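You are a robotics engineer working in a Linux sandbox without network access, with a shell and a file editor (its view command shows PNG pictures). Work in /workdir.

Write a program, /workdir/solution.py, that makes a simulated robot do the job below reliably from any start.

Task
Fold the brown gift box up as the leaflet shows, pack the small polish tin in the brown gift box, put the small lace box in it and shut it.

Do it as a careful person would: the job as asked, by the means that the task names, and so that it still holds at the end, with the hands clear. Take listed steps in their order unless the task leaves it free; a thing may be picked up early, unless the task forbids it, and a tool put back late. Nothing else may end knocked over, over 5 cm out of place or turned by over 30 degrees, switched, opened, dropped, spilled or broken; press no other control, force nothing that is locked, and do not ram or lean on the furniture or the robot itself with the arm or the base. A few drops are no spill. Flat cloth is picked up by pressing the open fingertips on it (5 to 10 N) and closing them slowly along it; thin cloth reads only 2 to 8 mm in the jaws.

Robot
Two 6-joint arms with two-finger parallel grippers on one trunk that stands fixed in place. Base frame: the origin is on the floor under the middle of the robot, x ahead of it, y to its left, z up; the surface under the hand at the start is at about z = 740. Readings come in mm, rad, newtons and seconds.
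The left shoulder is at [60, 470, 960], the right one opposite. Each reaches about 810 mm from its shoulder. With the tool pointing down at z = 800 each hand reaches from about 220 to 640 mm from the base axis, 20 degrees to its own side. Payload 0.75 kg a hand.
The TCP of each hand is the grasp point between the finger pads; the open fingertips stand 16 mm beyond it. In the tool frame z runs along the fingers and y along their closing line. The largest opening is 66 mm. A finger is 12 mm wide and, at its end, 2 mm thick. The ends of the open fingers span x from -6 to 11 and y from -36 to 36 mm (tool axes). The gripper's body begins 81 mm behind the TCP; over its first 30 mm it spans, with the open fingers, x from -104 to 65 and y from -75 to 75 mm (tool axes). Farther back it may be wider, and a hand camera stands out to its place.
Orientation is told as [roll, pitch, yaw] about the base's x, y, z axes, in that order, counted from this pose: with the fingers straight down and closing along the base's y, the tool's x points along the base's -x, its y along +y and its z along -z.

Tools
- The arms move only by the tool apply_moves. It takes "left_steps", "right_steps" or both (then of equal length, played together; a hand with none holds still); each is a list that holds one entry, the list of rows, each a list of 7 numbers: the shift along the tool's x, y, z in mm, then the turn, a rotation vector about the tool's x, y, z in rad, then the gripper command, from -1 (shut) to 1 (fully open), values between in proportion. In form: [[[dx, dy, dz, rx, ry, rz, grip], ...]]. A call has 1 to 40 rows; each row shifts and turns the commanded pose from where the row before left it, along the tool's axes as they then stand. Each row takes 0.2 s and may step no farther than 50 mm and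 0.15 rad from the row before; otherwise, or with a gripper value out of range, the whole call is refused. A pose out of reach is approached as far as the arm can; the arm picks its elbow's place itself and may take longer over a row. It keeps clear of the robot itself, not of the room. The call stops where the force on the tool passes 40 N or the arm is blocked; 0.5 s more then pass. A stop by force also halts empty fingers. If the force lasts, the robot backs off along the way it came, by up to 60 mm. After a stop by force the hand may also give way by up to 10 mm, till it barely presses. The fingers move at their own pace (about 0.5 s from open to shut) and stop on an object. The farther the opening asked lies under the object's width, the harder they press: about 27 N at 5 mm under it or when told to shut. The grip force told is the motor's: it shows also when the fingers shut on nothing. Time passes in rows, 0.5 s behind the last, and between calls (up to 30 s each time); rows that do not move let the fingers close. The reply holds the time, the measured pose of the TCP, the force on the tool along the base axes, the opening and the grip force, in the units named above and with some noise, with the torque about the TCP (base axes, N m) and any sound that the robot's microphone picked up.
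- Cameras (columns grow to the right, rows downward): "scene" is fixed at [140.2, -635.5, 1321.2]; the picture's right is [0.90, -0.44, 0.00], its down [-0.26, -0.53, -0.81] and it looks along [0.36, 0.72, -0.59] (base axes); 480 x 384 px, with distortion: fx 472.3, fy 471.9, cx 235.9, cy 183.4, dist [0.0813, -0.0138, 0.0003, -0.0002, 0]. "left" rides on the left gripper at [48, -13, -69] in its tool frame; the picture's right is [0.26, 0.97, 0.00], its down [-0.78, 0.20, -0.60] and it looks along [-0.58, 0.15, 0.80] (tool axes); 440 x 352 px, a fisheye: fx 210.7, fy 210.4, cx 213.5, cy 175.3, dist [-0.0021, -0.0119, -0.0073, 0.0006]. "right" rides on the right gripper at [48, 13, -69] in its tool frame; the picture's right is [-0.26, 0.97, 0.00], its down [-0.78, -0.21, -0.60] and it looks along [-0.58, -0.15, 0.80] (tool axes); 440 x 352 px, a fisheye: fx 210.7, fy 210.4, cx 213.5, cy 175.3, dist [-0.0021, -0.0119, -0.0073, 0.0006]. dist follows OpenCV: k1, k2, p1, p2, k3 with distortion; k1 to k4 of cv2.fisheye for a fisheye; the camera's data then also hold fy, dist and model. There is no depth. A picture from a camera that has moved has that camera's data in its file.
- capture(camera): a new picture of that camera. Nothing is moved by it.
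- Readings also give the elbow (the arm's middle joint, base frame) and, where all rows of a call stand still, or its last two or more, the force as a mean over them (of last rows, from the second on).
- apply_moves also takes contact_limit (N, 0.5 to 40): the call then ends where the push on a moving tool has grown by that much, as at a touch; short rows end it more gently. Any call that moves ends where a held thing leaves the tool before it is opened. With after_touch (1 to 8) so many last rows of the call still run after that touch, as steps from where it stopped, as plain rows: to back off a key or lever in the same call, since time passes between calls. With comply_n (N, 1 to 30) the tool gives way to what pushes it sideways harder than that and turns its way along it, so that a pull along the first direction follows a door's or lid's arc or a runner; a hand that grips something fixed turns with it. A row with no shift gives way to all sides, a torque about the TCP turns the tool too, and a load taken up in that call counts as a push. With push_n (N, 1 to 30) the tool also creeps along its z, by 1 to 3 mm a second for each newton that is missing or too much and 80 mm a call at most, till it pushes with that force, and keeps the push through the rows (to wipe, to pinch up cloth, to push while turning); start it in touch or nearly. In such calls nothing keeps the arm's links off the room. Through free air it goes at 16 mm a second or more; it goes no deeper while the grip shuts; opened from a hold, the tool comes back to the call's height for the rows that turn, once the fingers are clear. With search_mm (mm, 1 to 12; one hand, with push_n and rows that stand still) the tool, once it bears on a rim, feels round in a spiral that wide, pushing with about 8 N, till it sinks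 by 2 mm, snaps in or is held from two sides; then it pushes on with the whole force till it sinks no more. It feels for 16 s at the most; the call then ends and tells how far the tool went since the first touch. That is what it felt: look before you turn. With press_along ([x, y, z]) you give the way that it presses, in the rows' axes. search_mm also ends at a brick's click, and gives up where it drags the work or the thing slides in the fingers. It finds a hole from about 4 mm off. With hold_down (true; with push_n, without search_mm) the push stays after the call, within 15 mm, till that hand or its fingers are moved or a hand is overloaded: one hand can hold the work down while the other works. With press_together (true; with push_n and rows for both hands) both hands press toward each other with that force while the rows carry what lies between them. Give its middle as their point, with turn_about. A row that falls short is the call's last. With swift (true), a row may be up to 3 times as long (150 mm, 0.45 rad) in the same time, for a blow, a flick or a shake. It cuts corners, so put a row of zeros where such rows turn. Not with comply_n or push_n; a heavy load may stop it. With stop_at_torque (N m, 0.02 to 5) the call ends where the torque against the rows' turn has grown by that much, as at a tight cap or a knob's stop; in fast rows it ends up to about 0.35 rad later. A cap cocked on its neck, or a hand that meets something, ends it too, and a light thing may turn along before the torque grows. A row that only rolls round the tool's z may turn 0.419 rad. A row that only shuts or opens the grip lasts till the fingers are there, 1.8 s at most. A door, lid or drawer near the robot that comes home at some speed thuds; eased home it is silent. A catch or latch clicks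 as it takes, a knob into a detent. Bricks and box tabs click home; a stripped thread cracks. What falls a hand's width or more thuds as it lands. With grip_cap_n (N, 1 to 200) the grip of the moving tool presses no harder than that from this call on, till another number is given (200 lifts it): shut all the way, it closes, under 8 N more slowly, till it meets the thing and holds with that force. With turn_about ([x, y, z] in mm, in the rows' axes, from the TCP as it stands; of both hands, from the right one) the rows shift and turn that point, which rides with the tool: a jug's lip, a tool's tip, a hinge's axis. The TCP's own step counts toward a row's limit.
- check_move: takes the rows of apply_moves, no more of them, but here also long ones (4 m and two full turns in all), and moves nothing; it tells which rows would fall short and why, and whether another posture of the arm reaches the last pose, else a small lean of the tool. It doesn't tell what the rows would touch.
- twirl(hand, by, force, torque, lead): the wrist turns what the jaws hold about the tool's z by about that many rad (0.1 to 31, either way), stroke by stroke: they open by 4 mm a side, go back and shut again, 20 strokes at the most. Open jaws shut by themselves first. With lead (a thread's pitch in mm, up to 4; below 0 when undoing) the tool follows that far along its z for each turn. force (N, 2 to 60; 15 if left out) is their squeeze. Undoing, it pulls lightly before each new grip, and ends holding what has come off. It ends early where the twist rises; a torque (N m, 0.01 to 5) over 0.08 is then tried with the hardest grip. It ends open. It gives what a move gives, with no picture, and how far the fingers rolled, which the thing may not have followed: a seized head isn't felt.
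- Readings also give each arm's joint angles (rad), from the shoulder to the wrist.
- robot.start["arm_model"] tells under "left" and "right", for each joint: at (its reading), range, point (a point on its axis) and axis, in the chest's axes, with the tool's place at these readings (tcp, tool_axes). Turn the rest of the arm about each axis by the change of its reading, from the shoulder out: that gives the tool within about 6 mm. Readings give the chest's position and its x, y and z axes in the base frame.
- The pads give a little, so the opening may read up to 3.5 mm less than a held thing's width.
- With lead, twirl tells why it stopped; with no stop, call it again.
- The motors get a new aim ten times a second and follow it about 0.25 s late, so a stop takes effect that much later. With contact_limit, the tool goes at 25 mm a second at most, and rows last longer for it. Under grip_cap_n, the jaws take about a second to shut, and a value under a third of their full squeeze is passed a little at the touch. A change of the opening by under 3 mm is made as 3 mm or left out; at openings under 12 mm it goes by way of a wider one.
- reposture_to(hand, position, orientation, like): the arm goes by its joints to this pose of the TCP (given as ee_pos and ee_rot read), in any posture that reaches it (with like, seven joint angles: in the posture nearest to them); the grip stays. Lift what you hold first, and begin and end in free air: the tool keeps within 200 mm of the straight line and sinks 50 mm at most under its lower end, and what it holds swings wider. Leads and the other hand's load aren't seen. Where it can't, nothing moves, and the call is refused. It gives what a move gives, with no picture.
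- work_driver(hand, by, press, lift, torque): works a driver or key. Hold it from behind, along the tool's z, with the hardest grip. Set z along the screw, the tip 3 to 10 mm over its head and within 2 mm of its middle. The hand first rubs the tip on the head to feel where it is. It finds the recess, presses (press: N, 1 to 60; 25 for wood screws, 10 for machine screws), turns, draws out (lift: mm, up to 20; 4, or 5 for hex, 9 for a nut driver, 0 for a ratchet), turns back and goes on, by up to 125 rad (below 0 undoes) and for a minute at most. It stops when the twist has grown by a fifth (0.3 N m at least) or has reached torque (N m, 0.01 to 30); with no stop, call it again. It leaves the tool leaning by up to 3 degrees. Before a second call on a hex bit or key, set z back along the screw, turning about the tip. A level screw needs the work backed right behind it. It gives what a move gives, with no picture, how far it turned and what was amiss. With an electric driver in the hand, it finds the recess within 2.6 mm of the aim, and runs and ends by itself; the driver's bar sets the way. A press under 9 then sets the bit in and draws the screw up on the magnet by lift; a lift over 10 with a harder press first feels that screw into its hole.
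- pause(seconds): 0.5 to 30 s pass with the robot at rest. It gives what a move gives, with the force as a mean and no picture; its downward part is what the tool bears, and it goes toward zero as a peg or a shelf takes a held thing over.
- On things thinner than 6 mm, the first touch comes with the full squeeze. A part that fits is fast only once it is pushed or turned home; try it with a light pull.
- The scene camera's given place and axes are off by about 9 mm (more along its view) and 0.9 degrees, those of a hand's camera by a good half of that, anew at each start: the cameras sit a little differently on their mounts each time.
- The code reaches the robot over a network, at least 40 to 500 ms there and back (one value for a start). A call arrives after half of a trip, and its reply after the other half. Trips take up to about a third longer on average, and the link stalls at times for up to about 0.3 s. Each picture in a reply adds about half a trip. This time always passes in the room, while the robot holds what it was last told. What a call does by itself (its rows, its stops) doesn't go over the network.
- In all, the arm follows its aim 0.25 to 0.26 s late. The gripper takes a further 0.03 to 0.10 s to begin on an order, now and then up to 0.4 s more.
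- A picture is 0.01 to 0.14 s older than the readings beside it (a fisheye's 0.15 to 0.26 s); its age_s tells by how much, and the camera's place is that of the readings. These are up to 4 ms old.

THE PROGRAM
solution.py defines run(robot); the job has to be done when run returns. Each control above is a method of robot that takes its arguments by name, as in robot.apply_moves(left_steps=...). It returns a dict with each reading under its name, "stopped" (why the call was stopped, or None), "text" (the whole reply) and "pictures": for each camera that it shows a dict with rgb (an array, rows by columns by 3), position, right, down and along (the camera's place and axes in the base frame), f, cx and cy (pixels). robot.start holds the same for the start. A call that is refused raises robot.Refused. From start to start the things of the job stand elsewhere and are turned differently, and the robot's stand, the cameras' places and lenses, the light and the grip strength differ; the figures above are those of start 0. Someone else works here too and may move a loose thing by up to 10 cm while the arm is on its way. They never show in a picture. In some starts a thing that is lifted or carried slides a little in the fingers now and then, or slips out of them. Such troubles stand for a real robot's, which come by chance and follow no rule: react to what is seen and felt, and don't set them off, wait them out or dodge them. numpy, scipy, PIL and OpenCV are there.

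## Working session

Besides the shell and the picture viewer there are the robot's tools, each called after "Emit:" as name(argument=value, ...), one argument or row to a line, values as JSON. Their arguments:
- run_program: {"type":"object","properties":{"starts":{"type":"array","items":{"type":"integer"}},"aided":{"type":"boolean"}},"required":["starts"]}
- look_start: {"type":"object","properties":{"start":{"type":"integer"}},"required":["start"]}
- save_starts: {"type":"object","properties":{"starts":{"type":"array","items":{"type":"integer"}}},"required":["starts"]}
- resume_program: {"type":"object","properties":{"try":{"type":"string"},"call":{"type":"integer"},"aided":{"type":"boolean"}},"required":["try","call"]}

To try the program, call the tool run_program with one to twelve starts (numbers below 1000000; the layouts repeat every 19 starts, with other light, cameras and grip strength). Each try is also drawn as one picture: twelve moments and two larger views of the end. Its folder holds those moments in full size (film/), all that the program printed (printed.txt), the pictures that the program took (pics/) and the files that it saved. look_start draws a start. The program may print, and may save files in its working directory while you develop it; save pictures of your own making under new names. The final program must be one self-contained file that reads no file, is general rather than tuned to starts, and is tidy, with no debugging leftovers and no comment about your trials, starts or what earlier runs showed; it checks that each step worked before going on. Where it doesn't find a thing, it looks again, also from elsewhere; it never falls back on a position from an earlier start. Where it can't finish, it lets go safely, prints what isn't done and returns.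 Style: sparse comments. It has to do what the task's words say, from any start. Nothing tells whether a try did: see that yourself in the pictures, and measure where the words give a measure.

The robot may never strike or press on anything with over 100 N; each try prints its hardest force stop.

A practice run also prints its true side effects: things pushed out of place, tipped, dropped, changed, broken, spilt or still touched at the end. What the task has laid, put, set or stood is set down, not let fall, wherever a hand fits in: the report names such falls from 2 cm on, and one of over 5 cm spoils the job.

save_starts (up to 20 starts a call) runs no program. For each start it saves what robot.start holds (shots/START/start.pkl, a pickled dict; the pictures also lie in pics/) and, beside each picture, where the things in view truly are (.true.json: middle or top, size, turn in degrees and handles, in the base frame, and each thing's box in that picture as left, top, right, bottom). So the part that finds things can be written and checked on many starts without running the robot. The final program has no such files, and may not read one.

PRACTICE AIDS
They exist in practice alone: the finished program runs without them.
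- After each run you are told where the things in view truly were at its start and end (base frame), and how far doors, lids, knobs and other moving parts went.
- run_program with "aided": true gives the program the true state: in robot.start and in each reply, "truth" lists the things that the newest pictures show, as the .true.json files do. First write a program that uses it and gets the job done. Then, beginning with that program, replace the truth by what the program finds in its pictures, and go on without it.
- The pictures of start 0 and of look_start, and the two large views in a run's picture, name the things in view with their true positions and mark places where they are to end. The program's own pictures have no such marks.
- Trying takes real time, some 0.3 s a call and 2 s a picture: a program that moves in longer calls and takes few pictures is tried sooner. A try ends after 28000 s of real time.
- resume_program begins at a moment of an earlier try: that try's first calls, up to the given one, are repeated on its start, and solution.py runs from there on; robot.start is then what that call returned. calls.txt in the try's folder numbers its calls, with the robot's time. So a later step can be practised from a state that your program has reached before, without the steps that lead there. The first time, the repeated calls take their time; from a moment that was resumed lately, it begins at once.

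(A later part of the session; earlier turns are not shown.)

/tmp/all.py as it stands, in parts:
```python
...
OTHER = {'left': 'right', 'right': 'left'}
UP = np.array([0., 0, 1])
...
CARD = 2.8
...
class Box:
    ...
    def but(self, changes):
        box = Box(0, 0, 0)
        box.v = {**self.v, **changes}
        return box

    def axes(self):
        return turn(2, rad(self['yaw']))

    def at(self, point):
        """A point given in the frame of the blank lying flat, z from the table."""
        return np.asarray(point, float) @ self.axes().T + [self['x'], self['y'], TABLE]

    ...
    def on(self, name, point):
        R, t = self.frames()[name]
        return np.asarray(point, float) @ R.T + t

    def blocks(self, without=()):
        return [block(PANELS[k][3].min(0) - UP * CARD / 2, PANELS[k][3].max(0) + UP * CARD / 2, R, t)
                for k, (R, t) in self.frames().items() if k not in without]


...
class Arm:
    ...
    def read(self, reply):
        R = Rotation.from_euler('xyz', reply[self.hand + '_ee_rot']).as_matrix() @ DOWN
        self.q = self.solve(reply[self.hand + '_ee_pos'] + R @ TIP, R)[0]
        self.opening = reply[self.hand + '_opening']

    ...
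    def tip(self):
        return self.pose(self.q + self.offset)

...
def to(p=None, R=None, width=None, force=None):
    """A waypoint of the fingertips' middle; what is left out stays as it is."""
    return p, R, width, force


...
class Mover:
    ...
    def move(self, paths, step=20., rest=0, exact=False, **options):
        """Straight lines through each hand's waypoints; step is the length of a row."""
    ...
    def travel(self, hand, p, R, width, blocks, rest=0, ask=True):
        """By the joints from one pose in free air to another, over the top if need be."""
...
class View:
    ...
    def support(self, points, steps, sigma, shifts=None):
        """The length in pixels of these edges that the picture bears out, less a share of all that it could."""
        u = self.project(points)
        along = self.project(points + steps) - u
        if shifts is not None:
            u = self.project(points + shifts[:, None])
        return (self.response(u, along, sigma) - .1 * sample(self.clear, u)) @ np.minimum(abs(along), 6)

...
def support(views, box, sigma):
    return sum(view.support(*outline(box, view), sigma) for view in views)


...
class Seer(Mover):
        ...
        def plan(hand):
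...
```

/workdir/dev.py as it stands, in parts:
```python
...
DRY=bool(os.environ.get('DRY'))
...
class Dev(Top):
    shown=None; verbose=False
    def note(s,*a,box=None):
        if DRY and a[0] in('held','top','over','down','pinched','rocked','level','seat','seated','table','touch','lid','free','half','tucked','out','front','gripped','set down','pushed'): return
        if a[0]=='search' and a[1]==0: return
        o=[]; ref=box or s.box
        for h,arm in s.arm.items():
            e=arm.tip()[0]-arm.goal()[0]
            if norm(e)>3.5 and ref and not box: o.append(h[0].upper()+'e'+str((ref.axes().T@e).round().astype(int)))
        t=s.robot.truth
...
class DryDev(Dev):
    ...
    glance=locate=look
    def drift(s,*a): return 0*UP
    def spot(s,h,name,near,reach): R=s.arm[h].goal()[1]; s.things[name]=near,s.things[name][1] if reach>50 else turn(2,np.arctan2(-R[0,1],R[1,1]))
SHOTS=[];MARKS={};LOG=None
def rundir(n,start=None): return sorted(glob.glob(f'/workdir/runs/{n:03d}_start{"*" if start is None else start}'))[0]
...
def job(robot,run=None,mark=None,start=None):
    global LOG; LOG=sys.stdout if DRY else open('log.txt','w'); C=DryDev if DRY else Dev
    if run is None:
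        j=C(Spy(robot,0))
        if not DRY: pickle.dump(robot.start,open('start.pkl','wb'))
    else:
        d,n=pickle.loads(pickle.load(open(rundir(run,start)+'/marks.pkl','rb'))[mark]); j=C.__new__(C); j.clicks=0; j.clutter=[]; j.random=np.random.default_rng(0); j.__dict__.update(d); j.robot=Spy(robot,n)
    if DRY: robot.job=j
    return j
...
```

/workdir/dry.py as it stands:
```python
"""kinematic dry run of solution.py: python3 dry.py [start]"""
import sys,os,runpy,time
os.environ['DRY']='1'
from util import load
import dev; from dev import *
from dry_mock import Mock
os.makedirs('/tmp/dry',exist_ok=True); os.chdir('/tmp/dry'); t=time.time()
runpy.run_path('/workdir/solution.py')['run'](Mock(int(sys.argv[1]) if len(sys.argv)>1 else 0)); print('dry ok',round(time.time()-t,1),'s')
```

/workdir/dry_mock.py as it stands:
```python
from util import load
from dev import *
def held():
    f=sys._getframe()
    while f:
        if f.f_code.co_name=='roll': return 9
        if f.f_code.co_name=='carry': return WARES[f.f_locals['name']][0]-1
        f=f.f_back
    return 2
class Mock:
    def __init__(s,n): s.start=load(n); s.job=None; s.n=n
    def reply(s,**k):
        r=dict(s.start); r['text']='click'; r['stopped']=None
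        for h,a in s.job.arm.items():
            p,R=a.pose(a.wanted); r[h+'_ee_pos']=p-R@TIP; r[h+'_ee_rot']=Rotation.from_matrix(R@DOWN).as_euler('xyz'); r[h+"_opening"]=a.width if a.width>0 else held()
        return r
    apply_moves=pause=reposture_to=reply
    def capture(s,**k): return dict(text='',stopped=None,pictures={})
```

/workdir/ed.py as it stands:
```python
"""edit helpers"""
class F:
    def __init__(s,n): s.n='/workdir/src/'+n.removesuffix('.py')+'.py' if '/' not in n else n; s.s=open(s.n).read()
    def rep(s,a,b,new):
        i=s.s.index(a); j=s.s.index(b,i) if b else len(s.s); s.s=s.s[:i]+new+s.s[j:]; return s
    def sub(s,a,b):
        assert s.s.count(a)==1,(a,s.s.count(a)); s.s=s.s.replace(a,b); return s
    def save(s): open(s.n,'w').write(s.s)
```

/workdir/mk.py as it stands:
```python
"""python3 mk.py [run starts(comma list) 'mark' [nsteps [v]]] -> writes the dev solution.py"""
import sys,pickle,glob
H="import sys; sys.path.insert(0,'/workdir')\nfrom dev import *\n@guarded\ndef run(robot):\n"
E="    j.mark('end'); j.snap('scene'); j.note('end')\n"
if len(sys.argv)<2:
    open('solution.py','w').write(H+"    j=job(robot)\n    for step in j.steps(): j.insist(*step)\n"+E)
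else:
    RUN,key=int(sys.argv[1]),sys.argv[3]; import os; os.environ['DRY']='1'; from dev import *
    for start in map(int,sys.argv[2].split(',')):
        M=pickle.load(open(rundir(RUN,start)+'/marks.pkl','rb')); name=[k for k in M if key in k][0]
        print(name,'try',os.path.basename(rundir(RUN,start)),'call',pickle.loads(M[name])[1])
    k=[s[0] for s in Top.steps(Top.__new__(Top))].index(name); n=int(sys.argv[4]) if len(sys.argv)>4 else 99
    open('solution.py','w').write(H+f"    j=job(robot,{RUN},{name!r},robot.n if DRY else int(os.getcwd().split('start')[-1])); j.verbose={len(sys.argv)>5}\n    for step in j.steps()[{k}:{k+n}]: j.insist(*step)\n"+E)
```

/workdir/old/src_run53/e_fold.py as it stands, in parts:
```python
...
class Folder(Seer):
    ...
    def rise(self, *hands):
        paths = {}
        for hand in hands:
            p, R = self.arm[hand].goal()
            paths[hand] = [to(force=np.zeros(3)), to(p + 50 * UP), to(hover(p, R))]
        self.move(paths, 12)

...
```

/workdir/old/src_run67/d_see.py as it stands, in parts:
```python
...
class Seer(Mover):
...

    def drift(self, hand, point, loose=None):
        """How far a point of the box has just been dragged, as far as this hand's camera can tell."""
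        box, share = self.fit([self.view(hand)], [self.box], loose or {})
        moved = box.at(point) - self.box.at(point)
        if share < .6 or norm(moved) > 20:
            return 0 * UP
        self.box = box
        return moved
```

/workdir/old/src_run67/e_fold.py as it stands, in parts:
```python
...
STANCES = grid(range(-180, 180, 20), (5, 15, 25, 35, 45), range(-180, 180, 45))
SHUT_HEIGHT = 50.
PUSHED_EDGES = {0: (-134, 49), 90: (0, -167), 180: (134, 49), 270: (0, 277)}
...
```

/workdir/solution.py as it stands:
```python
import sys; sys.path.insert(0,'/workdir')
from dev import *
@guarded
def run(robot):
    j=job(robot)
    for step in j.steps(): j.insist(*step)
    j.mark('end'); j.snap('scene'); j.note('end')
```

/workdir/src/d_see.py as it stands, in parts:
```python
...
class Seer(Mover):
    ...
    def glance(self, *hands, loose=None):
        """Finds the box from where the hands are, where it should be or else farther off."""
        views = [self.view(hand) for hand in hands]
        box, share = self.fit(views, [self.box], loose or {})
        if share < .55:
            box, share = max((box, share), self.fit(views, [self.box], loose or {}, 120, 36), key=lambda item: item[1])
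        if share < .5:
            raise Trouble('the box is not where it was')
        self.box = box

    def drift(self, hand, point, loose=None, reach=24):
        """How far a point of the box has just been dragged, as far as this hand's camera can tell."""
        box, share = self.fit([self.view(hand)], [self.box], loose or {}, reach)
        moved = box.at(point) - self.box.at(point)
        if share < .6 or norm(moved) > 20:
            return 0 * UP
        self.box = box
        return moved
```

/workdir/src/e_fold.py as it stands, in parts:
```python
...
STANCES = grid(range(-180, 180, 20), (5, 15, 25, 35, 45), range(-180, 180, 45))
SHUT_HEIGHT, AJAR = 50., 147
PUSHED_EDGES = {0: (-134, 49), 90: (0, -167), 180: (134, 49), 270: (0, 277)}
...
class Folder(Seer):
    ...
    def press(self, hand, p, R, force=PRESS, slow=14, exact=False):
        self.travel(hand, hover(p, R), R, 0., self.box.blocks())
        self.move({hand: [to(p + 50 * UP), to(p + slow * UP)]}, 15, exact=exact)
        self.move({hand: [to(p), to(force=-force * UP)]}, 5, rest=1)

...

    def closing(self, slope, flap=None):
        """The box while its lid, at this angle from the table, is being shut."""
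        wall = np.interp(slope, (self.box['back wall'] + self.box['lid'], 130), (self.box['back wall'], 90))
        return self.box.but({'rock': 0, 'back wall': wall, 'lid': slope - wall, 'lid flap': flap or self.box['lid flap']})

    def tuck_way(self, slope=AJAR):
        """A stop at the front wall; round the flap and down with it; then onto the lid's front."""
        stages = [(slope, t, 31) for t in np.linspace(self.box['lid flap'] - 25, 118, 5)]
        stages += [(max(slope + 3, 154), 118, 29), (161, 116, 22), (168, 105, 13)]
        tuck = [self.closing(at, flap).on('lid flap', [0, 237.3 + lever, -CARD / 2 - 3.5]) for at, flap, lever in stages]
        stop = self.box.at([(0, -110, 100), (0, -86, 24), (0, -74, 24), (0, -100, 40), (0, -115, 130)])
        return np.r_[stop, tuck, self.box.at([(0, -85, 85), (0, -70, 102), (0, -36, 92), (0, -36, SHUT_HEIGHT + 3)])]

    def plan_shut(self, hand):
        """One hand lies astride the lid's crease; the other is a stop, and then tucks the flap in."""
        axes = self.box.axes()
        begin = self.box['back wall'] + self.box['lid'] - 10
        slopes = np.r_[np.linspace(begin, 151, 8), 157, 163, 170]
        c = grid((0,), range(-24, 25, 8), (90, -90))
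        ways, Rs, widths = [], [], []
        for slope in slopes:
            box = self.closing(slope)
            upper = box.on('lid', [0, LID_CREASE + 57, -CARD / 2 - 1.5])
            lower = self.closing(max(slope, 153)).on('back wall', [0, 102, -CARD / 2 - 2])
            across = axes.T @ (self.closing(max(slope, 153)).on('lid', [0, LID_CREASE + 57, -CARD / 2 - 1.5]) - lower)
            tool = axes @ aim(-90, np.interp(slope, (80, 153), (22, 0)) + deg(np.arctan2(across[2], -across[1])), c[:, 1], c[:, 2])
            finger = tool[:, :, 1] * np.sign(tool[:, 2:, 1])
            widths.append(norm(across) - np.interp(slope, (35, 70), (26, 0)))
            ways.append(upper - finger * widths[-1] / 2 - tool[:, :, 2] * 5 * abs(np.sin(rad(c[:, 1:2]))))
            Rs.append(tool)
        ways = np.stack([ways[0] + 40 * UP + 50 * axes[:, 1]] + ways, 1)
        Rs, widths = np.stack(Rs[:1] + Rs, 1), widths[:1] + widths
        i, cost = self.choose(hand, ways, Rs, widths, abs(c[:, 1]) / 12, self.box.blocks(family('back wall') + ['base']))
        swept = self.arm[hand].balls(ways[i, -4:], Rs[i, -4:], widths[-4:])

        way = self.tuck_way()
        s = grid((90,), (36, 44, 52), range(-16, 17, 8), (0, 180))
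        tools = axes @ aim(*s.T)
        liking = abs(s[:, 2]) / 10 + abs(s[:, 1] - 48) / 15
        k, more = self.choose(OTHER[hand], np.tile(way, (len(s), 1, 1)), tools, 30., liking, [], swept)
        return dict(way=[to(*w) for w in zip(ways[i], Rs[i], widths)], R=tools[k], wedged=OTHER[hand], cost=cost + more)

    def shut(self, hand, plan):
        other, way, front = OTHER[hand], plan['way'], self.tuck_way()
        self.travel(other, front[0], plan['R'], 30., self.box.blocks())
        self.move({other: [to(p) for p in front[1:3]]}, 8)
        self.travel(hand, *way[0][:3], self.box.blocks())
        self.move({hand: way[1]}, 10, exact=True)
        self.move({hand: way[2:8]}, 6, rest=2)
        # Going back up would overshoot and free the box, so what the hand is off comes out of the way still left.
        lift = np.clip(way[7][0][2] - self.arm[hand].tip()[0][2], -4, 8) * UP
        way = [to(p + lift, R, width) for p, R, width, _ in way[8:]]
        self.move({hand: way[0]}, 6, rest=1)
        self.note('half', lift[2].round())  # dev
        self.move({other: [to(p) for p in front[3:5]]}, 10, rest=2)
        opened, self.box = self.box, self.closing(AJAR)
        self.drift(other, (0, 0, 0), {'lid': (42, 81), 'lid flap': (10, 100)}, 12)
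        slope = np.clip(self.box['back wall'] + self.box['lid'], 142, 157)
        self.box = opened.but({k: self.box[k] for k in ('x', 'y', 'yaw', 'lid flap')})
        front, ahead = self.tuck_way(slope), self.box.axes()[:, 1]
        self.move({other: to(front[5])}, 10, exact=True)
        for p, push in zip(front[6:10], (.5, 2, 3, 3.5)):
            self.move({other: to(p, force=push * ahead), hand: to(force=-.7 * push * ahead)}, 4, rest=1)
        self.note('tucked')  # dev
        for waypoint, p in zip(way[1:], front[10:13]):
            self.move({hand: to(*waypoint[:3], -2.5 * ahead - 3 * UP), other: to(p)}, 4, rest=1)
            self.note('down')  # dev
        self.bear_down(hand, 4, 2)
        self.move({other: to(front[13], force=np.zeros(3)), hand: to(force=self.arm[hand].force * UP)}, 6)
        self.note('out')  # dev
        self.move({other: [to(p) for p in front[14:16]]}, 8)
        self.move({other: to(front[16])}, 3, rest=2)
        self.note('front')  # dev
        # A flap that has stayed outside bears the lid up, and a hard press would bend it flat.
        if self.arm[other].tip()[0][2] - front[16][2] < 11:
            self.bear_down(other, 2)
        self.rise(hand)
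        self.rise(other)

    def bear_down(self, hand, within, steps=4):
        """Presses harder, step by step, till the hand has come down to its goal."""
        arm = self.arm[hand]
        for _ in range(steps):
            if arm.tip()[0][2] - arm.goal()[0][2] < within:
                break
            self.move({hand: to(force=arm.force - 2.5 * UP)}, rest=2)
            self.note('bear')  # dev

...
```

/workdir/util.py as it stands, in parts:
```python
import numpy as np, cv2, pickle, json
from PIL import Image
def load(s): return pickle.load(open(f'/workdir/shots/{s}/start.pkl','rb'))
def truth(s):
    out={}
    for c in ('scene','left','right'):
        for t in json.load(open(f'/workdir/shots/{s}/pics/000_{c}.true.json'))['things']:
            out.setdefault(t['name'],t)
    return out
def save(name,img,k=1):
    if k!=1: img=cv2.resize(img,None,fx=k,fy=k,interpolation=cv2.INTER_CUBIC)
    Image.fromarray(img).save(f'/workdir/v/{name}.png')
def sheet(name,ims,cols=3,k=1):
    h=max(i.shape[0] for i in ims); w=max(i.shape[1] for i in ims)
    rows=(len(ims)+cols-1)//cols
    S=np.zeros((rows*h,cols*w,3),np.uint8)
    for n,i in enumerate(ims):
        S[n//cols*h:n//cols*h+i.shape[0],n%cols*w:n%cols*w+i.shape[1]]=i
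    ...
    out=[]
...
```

```bash
cd /workdir && cat > e1.py <<'E'
from ed import F
f=F('d_see')
f.sub("def drift(self, hand, point, loose=None, reach=24):","def drift(self, hand, point, loose=None):").sub("loose or {}, reach)\n","loose or {})\n")
f.sub("    def drift(self",'''    def likeliest(self, hand, boxes):
        view = self.view(hand)
        scores = [support([view], box, 3) for box in boxes]
        self.note('scores', {k: round(max(s for s, b in zip(scores, boxes) if (b['lid flap'] > 80) == k)) for k in {b['lid flap'] > 80 for b in boxes}}, box=boxes[np.argmax(scores)])  # dev
        return boxes[np.argmax(scores)]

    def drift(self''').save()
f=F('e_fold')
f.sub("SHUT_HEIGHT, AJAR = 50., 147","SHUT_HEIGHT = 50.")
f.rep("    def closing(self","    def plan_shut",'''    def closing(self, slope, flap=None, forward=0):
        """The box while its lid, at this angle from the table, is being shut."""
        wall = np.interp(slope, (self.box['back wall'] + self.box['lid'], 130), (self.box['back wall'], 90))
        x, y, _ = self.box.at([0, -forward, 0])
        return self.box.but({'x': x, 'y': y, 'rock': 0, 'back wall': wall, 'lid': slope - wall, 'lid flap': flap or self.box['lid flap']})

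    def front_ways(self, slope):
        """For the hand in front: to be a stop, back for a look, round the flap and down with it, out, and onto the lid."""
        stages = [(slope, t, 30) for t in np.linspace(self.box['lid flap'] - 25, 122, 5)]
        stages += [(max(slope + 3, 154), 120, 28), (161, 116, 22), (168, 105, 13)]
        tuck = [self.closing(at, flap).on('lid flap', [0, 237.3 + lever, -CARD / 2 - 3.5]) for at, flap, lever in stages]
        stop, back, out, onto = [self.box.at([(0, y, z) for y, z in way]) for way in (
            [(-110, 100), (-86, 24), (-74, 24)], [(-100, 40), (-115, 130)], [(-76, 62), (-112, 130)], [(-36, 92), (-36, SHUT_HEIGHT + 3)])]
        return stop, back, tuck, out, onto

''')
f.sub("way = self.tuck_way()\n","way = np.concatenate(self.front_ways(147))\n")
f.rep("    def shut(self","    def bear_down",'''    def shut(self, hand, plan):
        other, way, ahead = OTHER[hand], plan['way'], self.box.axes()[:, 1]
        stop, back = self.front_ways(147)[:2]
        self.travel(other, stop[0], plan['R'], 30., self.box.blocks())
        self.move({other: [to(p) for p in stop[1:]]}, 8)
        self.travel(hand, *way[0][:3], self.box.blocks())
        self.move({hand: way[1]}, 10, exact=True)
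        self.move({hand: way[2:8]}, 6, rest=2)
        # Going back up would overshoot and free the box, so what the hand is off comes out of the way still left.
        lift = np.clip(way[7][0][2] - self.arm[hand].tip()[0][2] - 1, -5, 7) * UP
        way = [to(p + lift, R, width) for p, R, width, _ in way[8:]]
        self.move({hand: way[0]}, 6, rest=1)
        self.note('half', lift[2].round())  # dev
        self.move({other: [to(p) for p in back]}, 10, rest=2)
        seen = self.likeliest(other, [self.closing(slope, forward=4.5) for slope in range(137, 155)])
        self.box = self.box.but({'x': seen['x'], 'y': seen['y']})
        tuck, out, onto = self.front_ways(seen['back wall'] + seen['lid'])[2:]
        if self.spoil: self.spoil, tuck, out = False, [p + 45 * UP - 30 * ahead for p in tuck], out + [45 * UP - 20 * ahead, 0 * UP]  # dev
        self.move({other: to(tuck[0])}, 10, exact=True)
        for p, push in zip(tuck[1:5], (.5, 2, 3, 3.5)):
            self.move({other: to(p, force=push * ahead), hand: to(force=-.7 * push * ahead)}, 4, rest=1)
        self.note('tucked')  # dev
        for waypoint, p in zip(way[1:], tuck[5:]):
            self.move({hand: to(*waypoint[:3], -2.5 * ahead - 3 * UP), other: to(p, force=2.5 * ahead)}, 4, rest=1)
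            self.note('down')  # dev
        self.bear_down(hand, 4, 2)
        self.move({other: to(out[0], force=np.zeros(3)), hand: to(force=self.arm[hand].force * UP)}, 3, rest=1)
        self.move({other: to(out[1])}, 8, rest=2)
        self.note('out')  # dev
        seen = self.likeliest(other, [self.closing(slope, flap, forward) for slope in range(163, 183, 2)
                                      for flap in (40, 50, 60, 70, 90) for forward in (-3, 0, 3, 6)])
        # A flap that has stayed outside would be bent flat by the last press.
        if seen['lid flap'] > 80:
            self.move({other: to(onto[0])}, 8)
            self.move({other: to(onto[1])}, 3, rest=2)
            self.note('front')  # dev
            self.bear_down(other, 2)
        self.rise(hand)
        self.rise(other)

''')
f.save()
s=open('dev.py').read()
s=s.replace("shown=None; verbose=False","shown=None; verbose=False; spoil=False").replace("    def drift(s,*a): return 0*UP","    def drift(s,*a): return 0*UP\n    def likeliest(s,h,boxes): return boxes[9 if len(boxes)<30 else -3]")
s=s.replace("        if not DRY: pickle.dump(robot.start,open('start.pkl','wb'))","        if not DRY: pickle.dump(robot.start,open('start.pkl','wb')); j.spoil=int(os.getcwd().split('start')[-1]) in SPOIL")
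s=s.replace("SHOTS=[];","SPOIL=(114,115,116);SHOTS=[];")
open('dev.py','w').write(s)
E
python3 e1.py && python3 mk.py && OMP_NUM_THREADS=1 python3 dry.py 0 2>&1 | tail -9 | cut -c1-200; sed -n '/def roll(self/,/def pinch_wall/p' src/e_fold.py | tail -18; grep -h "^24[01] \|^23[0-9] " runs/070_start105/forces.txt; grep -h " seat " runs/070_*/log.txt | cut -c1-110
```

```text
== packing the tin call 253 t=0 cpu=40
253 tin left 1.4 [ 37.   3. 180.   0.] | 
== packing the lace box call 265 t=0 cpu=42
265 lace box left 2.3 [-31.   3. 270.   0.] | 
== shutting the box call 277 t=0 cpu=42
277 do shut right 2.4 | 
== end call 300 t=0 cpu=42
300 end | 
dry ok 41.8 s
        centre = p + inward * 63.3 - self.box.axes()[:, 0] * (self.box.axes()[:, 0] @ (p - self.box.at([0, 0, 0])))
        self.box = self.box.but({'x': centre[0], 'y': centre[1], 'yaw': deg(np.arctan2(-inward[0], inward[1])) % 360, **ROLLED})
        self.press(other, *self.plan_seat(other, self.balls_of(hand))[:2], 12, exact=True)
        for force in (18, 21, 21):
            self.grip(hand, 0, 5, grip_cap_n=3)
            self.move({other: to(force=-force * UP)}, 5, rest=3)
            self.note('seat', arm.opening)  # dev
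            if self.clicks > clicks:
                break
            self.move({other: to(force=-6 * UP)}, 5)
            self.grip(hand, 0, 5, grip_cap_n=200)
        self.grip(hand, 30, 4, grip_cap_n=200)
        self.note('seated')  # dev
        self.rise(other)
        self.home(other)
        self.rise(hand)

    def pinch_wall(self, hand):
230 left 553 553 553 5.0 11.8 pinch_wall
231 left 539 539 549 0.0 20.2 pinch_wall
232 left 539 539 539 0.0 20.3 pinch_wall
233 right 493 493 495 0.0 11.5 rise
238 right 543 543 543 12.0 16.5 press
239 left 539 539 539 0.0 5.6 roll
240 right 543 543 543 18.0 24.0 roll
241 left 539 539 539 0.0 5.1 roll
231 seat 9.7 Le[-2  2  4] Re[ 1  5 -2] | x=427 y=6 z=4 roll=3 wt=87 iw=93 heard: click, click
218 seat 9.5 Le[6 3 4] Re[ 3  4 -1] | y=5 z=5 roll=3 wt=86 iw=94 heard: click, click
239 seat 9.8 Le[2 2 5] Re[ 4  5 -3] | x=413 y=15 z=3 roll=2 wt=87 iw=94 heard: click, click
226 seat 9.5 Le[-2  0  3] Re[ 2  5 -2] | z=2 wt=85 iw=96 heard: click, click
240 seat 9.2 Le[-1 -4  5] Re[ 3  4 -3] | z=3 roll=2 wt=88 iw=92 rlw=0 heard: click, click
232 seat 9.5 Le[-1 -1  5] Re[ 1  4 -1] | z=2 wt=88 iw=92 heard: click, click
228 seat 9.6 Le[-4  0  7] | x=426 z=9 roll=6 wt=88 iw=92 heard: click, click
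240 seat 9.6 Le[-1  2  3] Re[ 2  3 -1] | x=421 z=4 roll=3 wt=89 iw=92 rlw=0 heard: click, click
240 seat 9.6 Re[ 1  5 -2] | y=8 z=3 wt=88 iw=92 heard: click, click
231 seat 9.4 Re[ 3  6 -6] | x=418 z=4 roll=2 wt=85 iw=95 heard: click, click
232 seat 9.6 Le[3 2 1] Re[ 4  7 -2] | y=8 z=3 wt=88 iw=93 heard: click, click
230 seat 9.4 Re[ 3  6 -3] | x=418 z=3 wt=85 iw=96 heard: click, click
```

```bash
cd /workdir && cat > e1.py <<'E'
from ed import F
F('e_fold').sub('''            if self.clicks > clicks:
                break
            self.move({other: to(force=-6 * UP)}, 5)
''','''            self.move({other: to(force=-6 * UP)}, 5)
            if self.clicks > clicks:
                break
''').save()
E
python3 e1.py && python3 mk.py && OMP_NUM_THREADS=1 python3 dry.py 2 2>&1 | tail -2 | cut -c1-200
```

```text
302 end | 
dry ok 43.3 s
```

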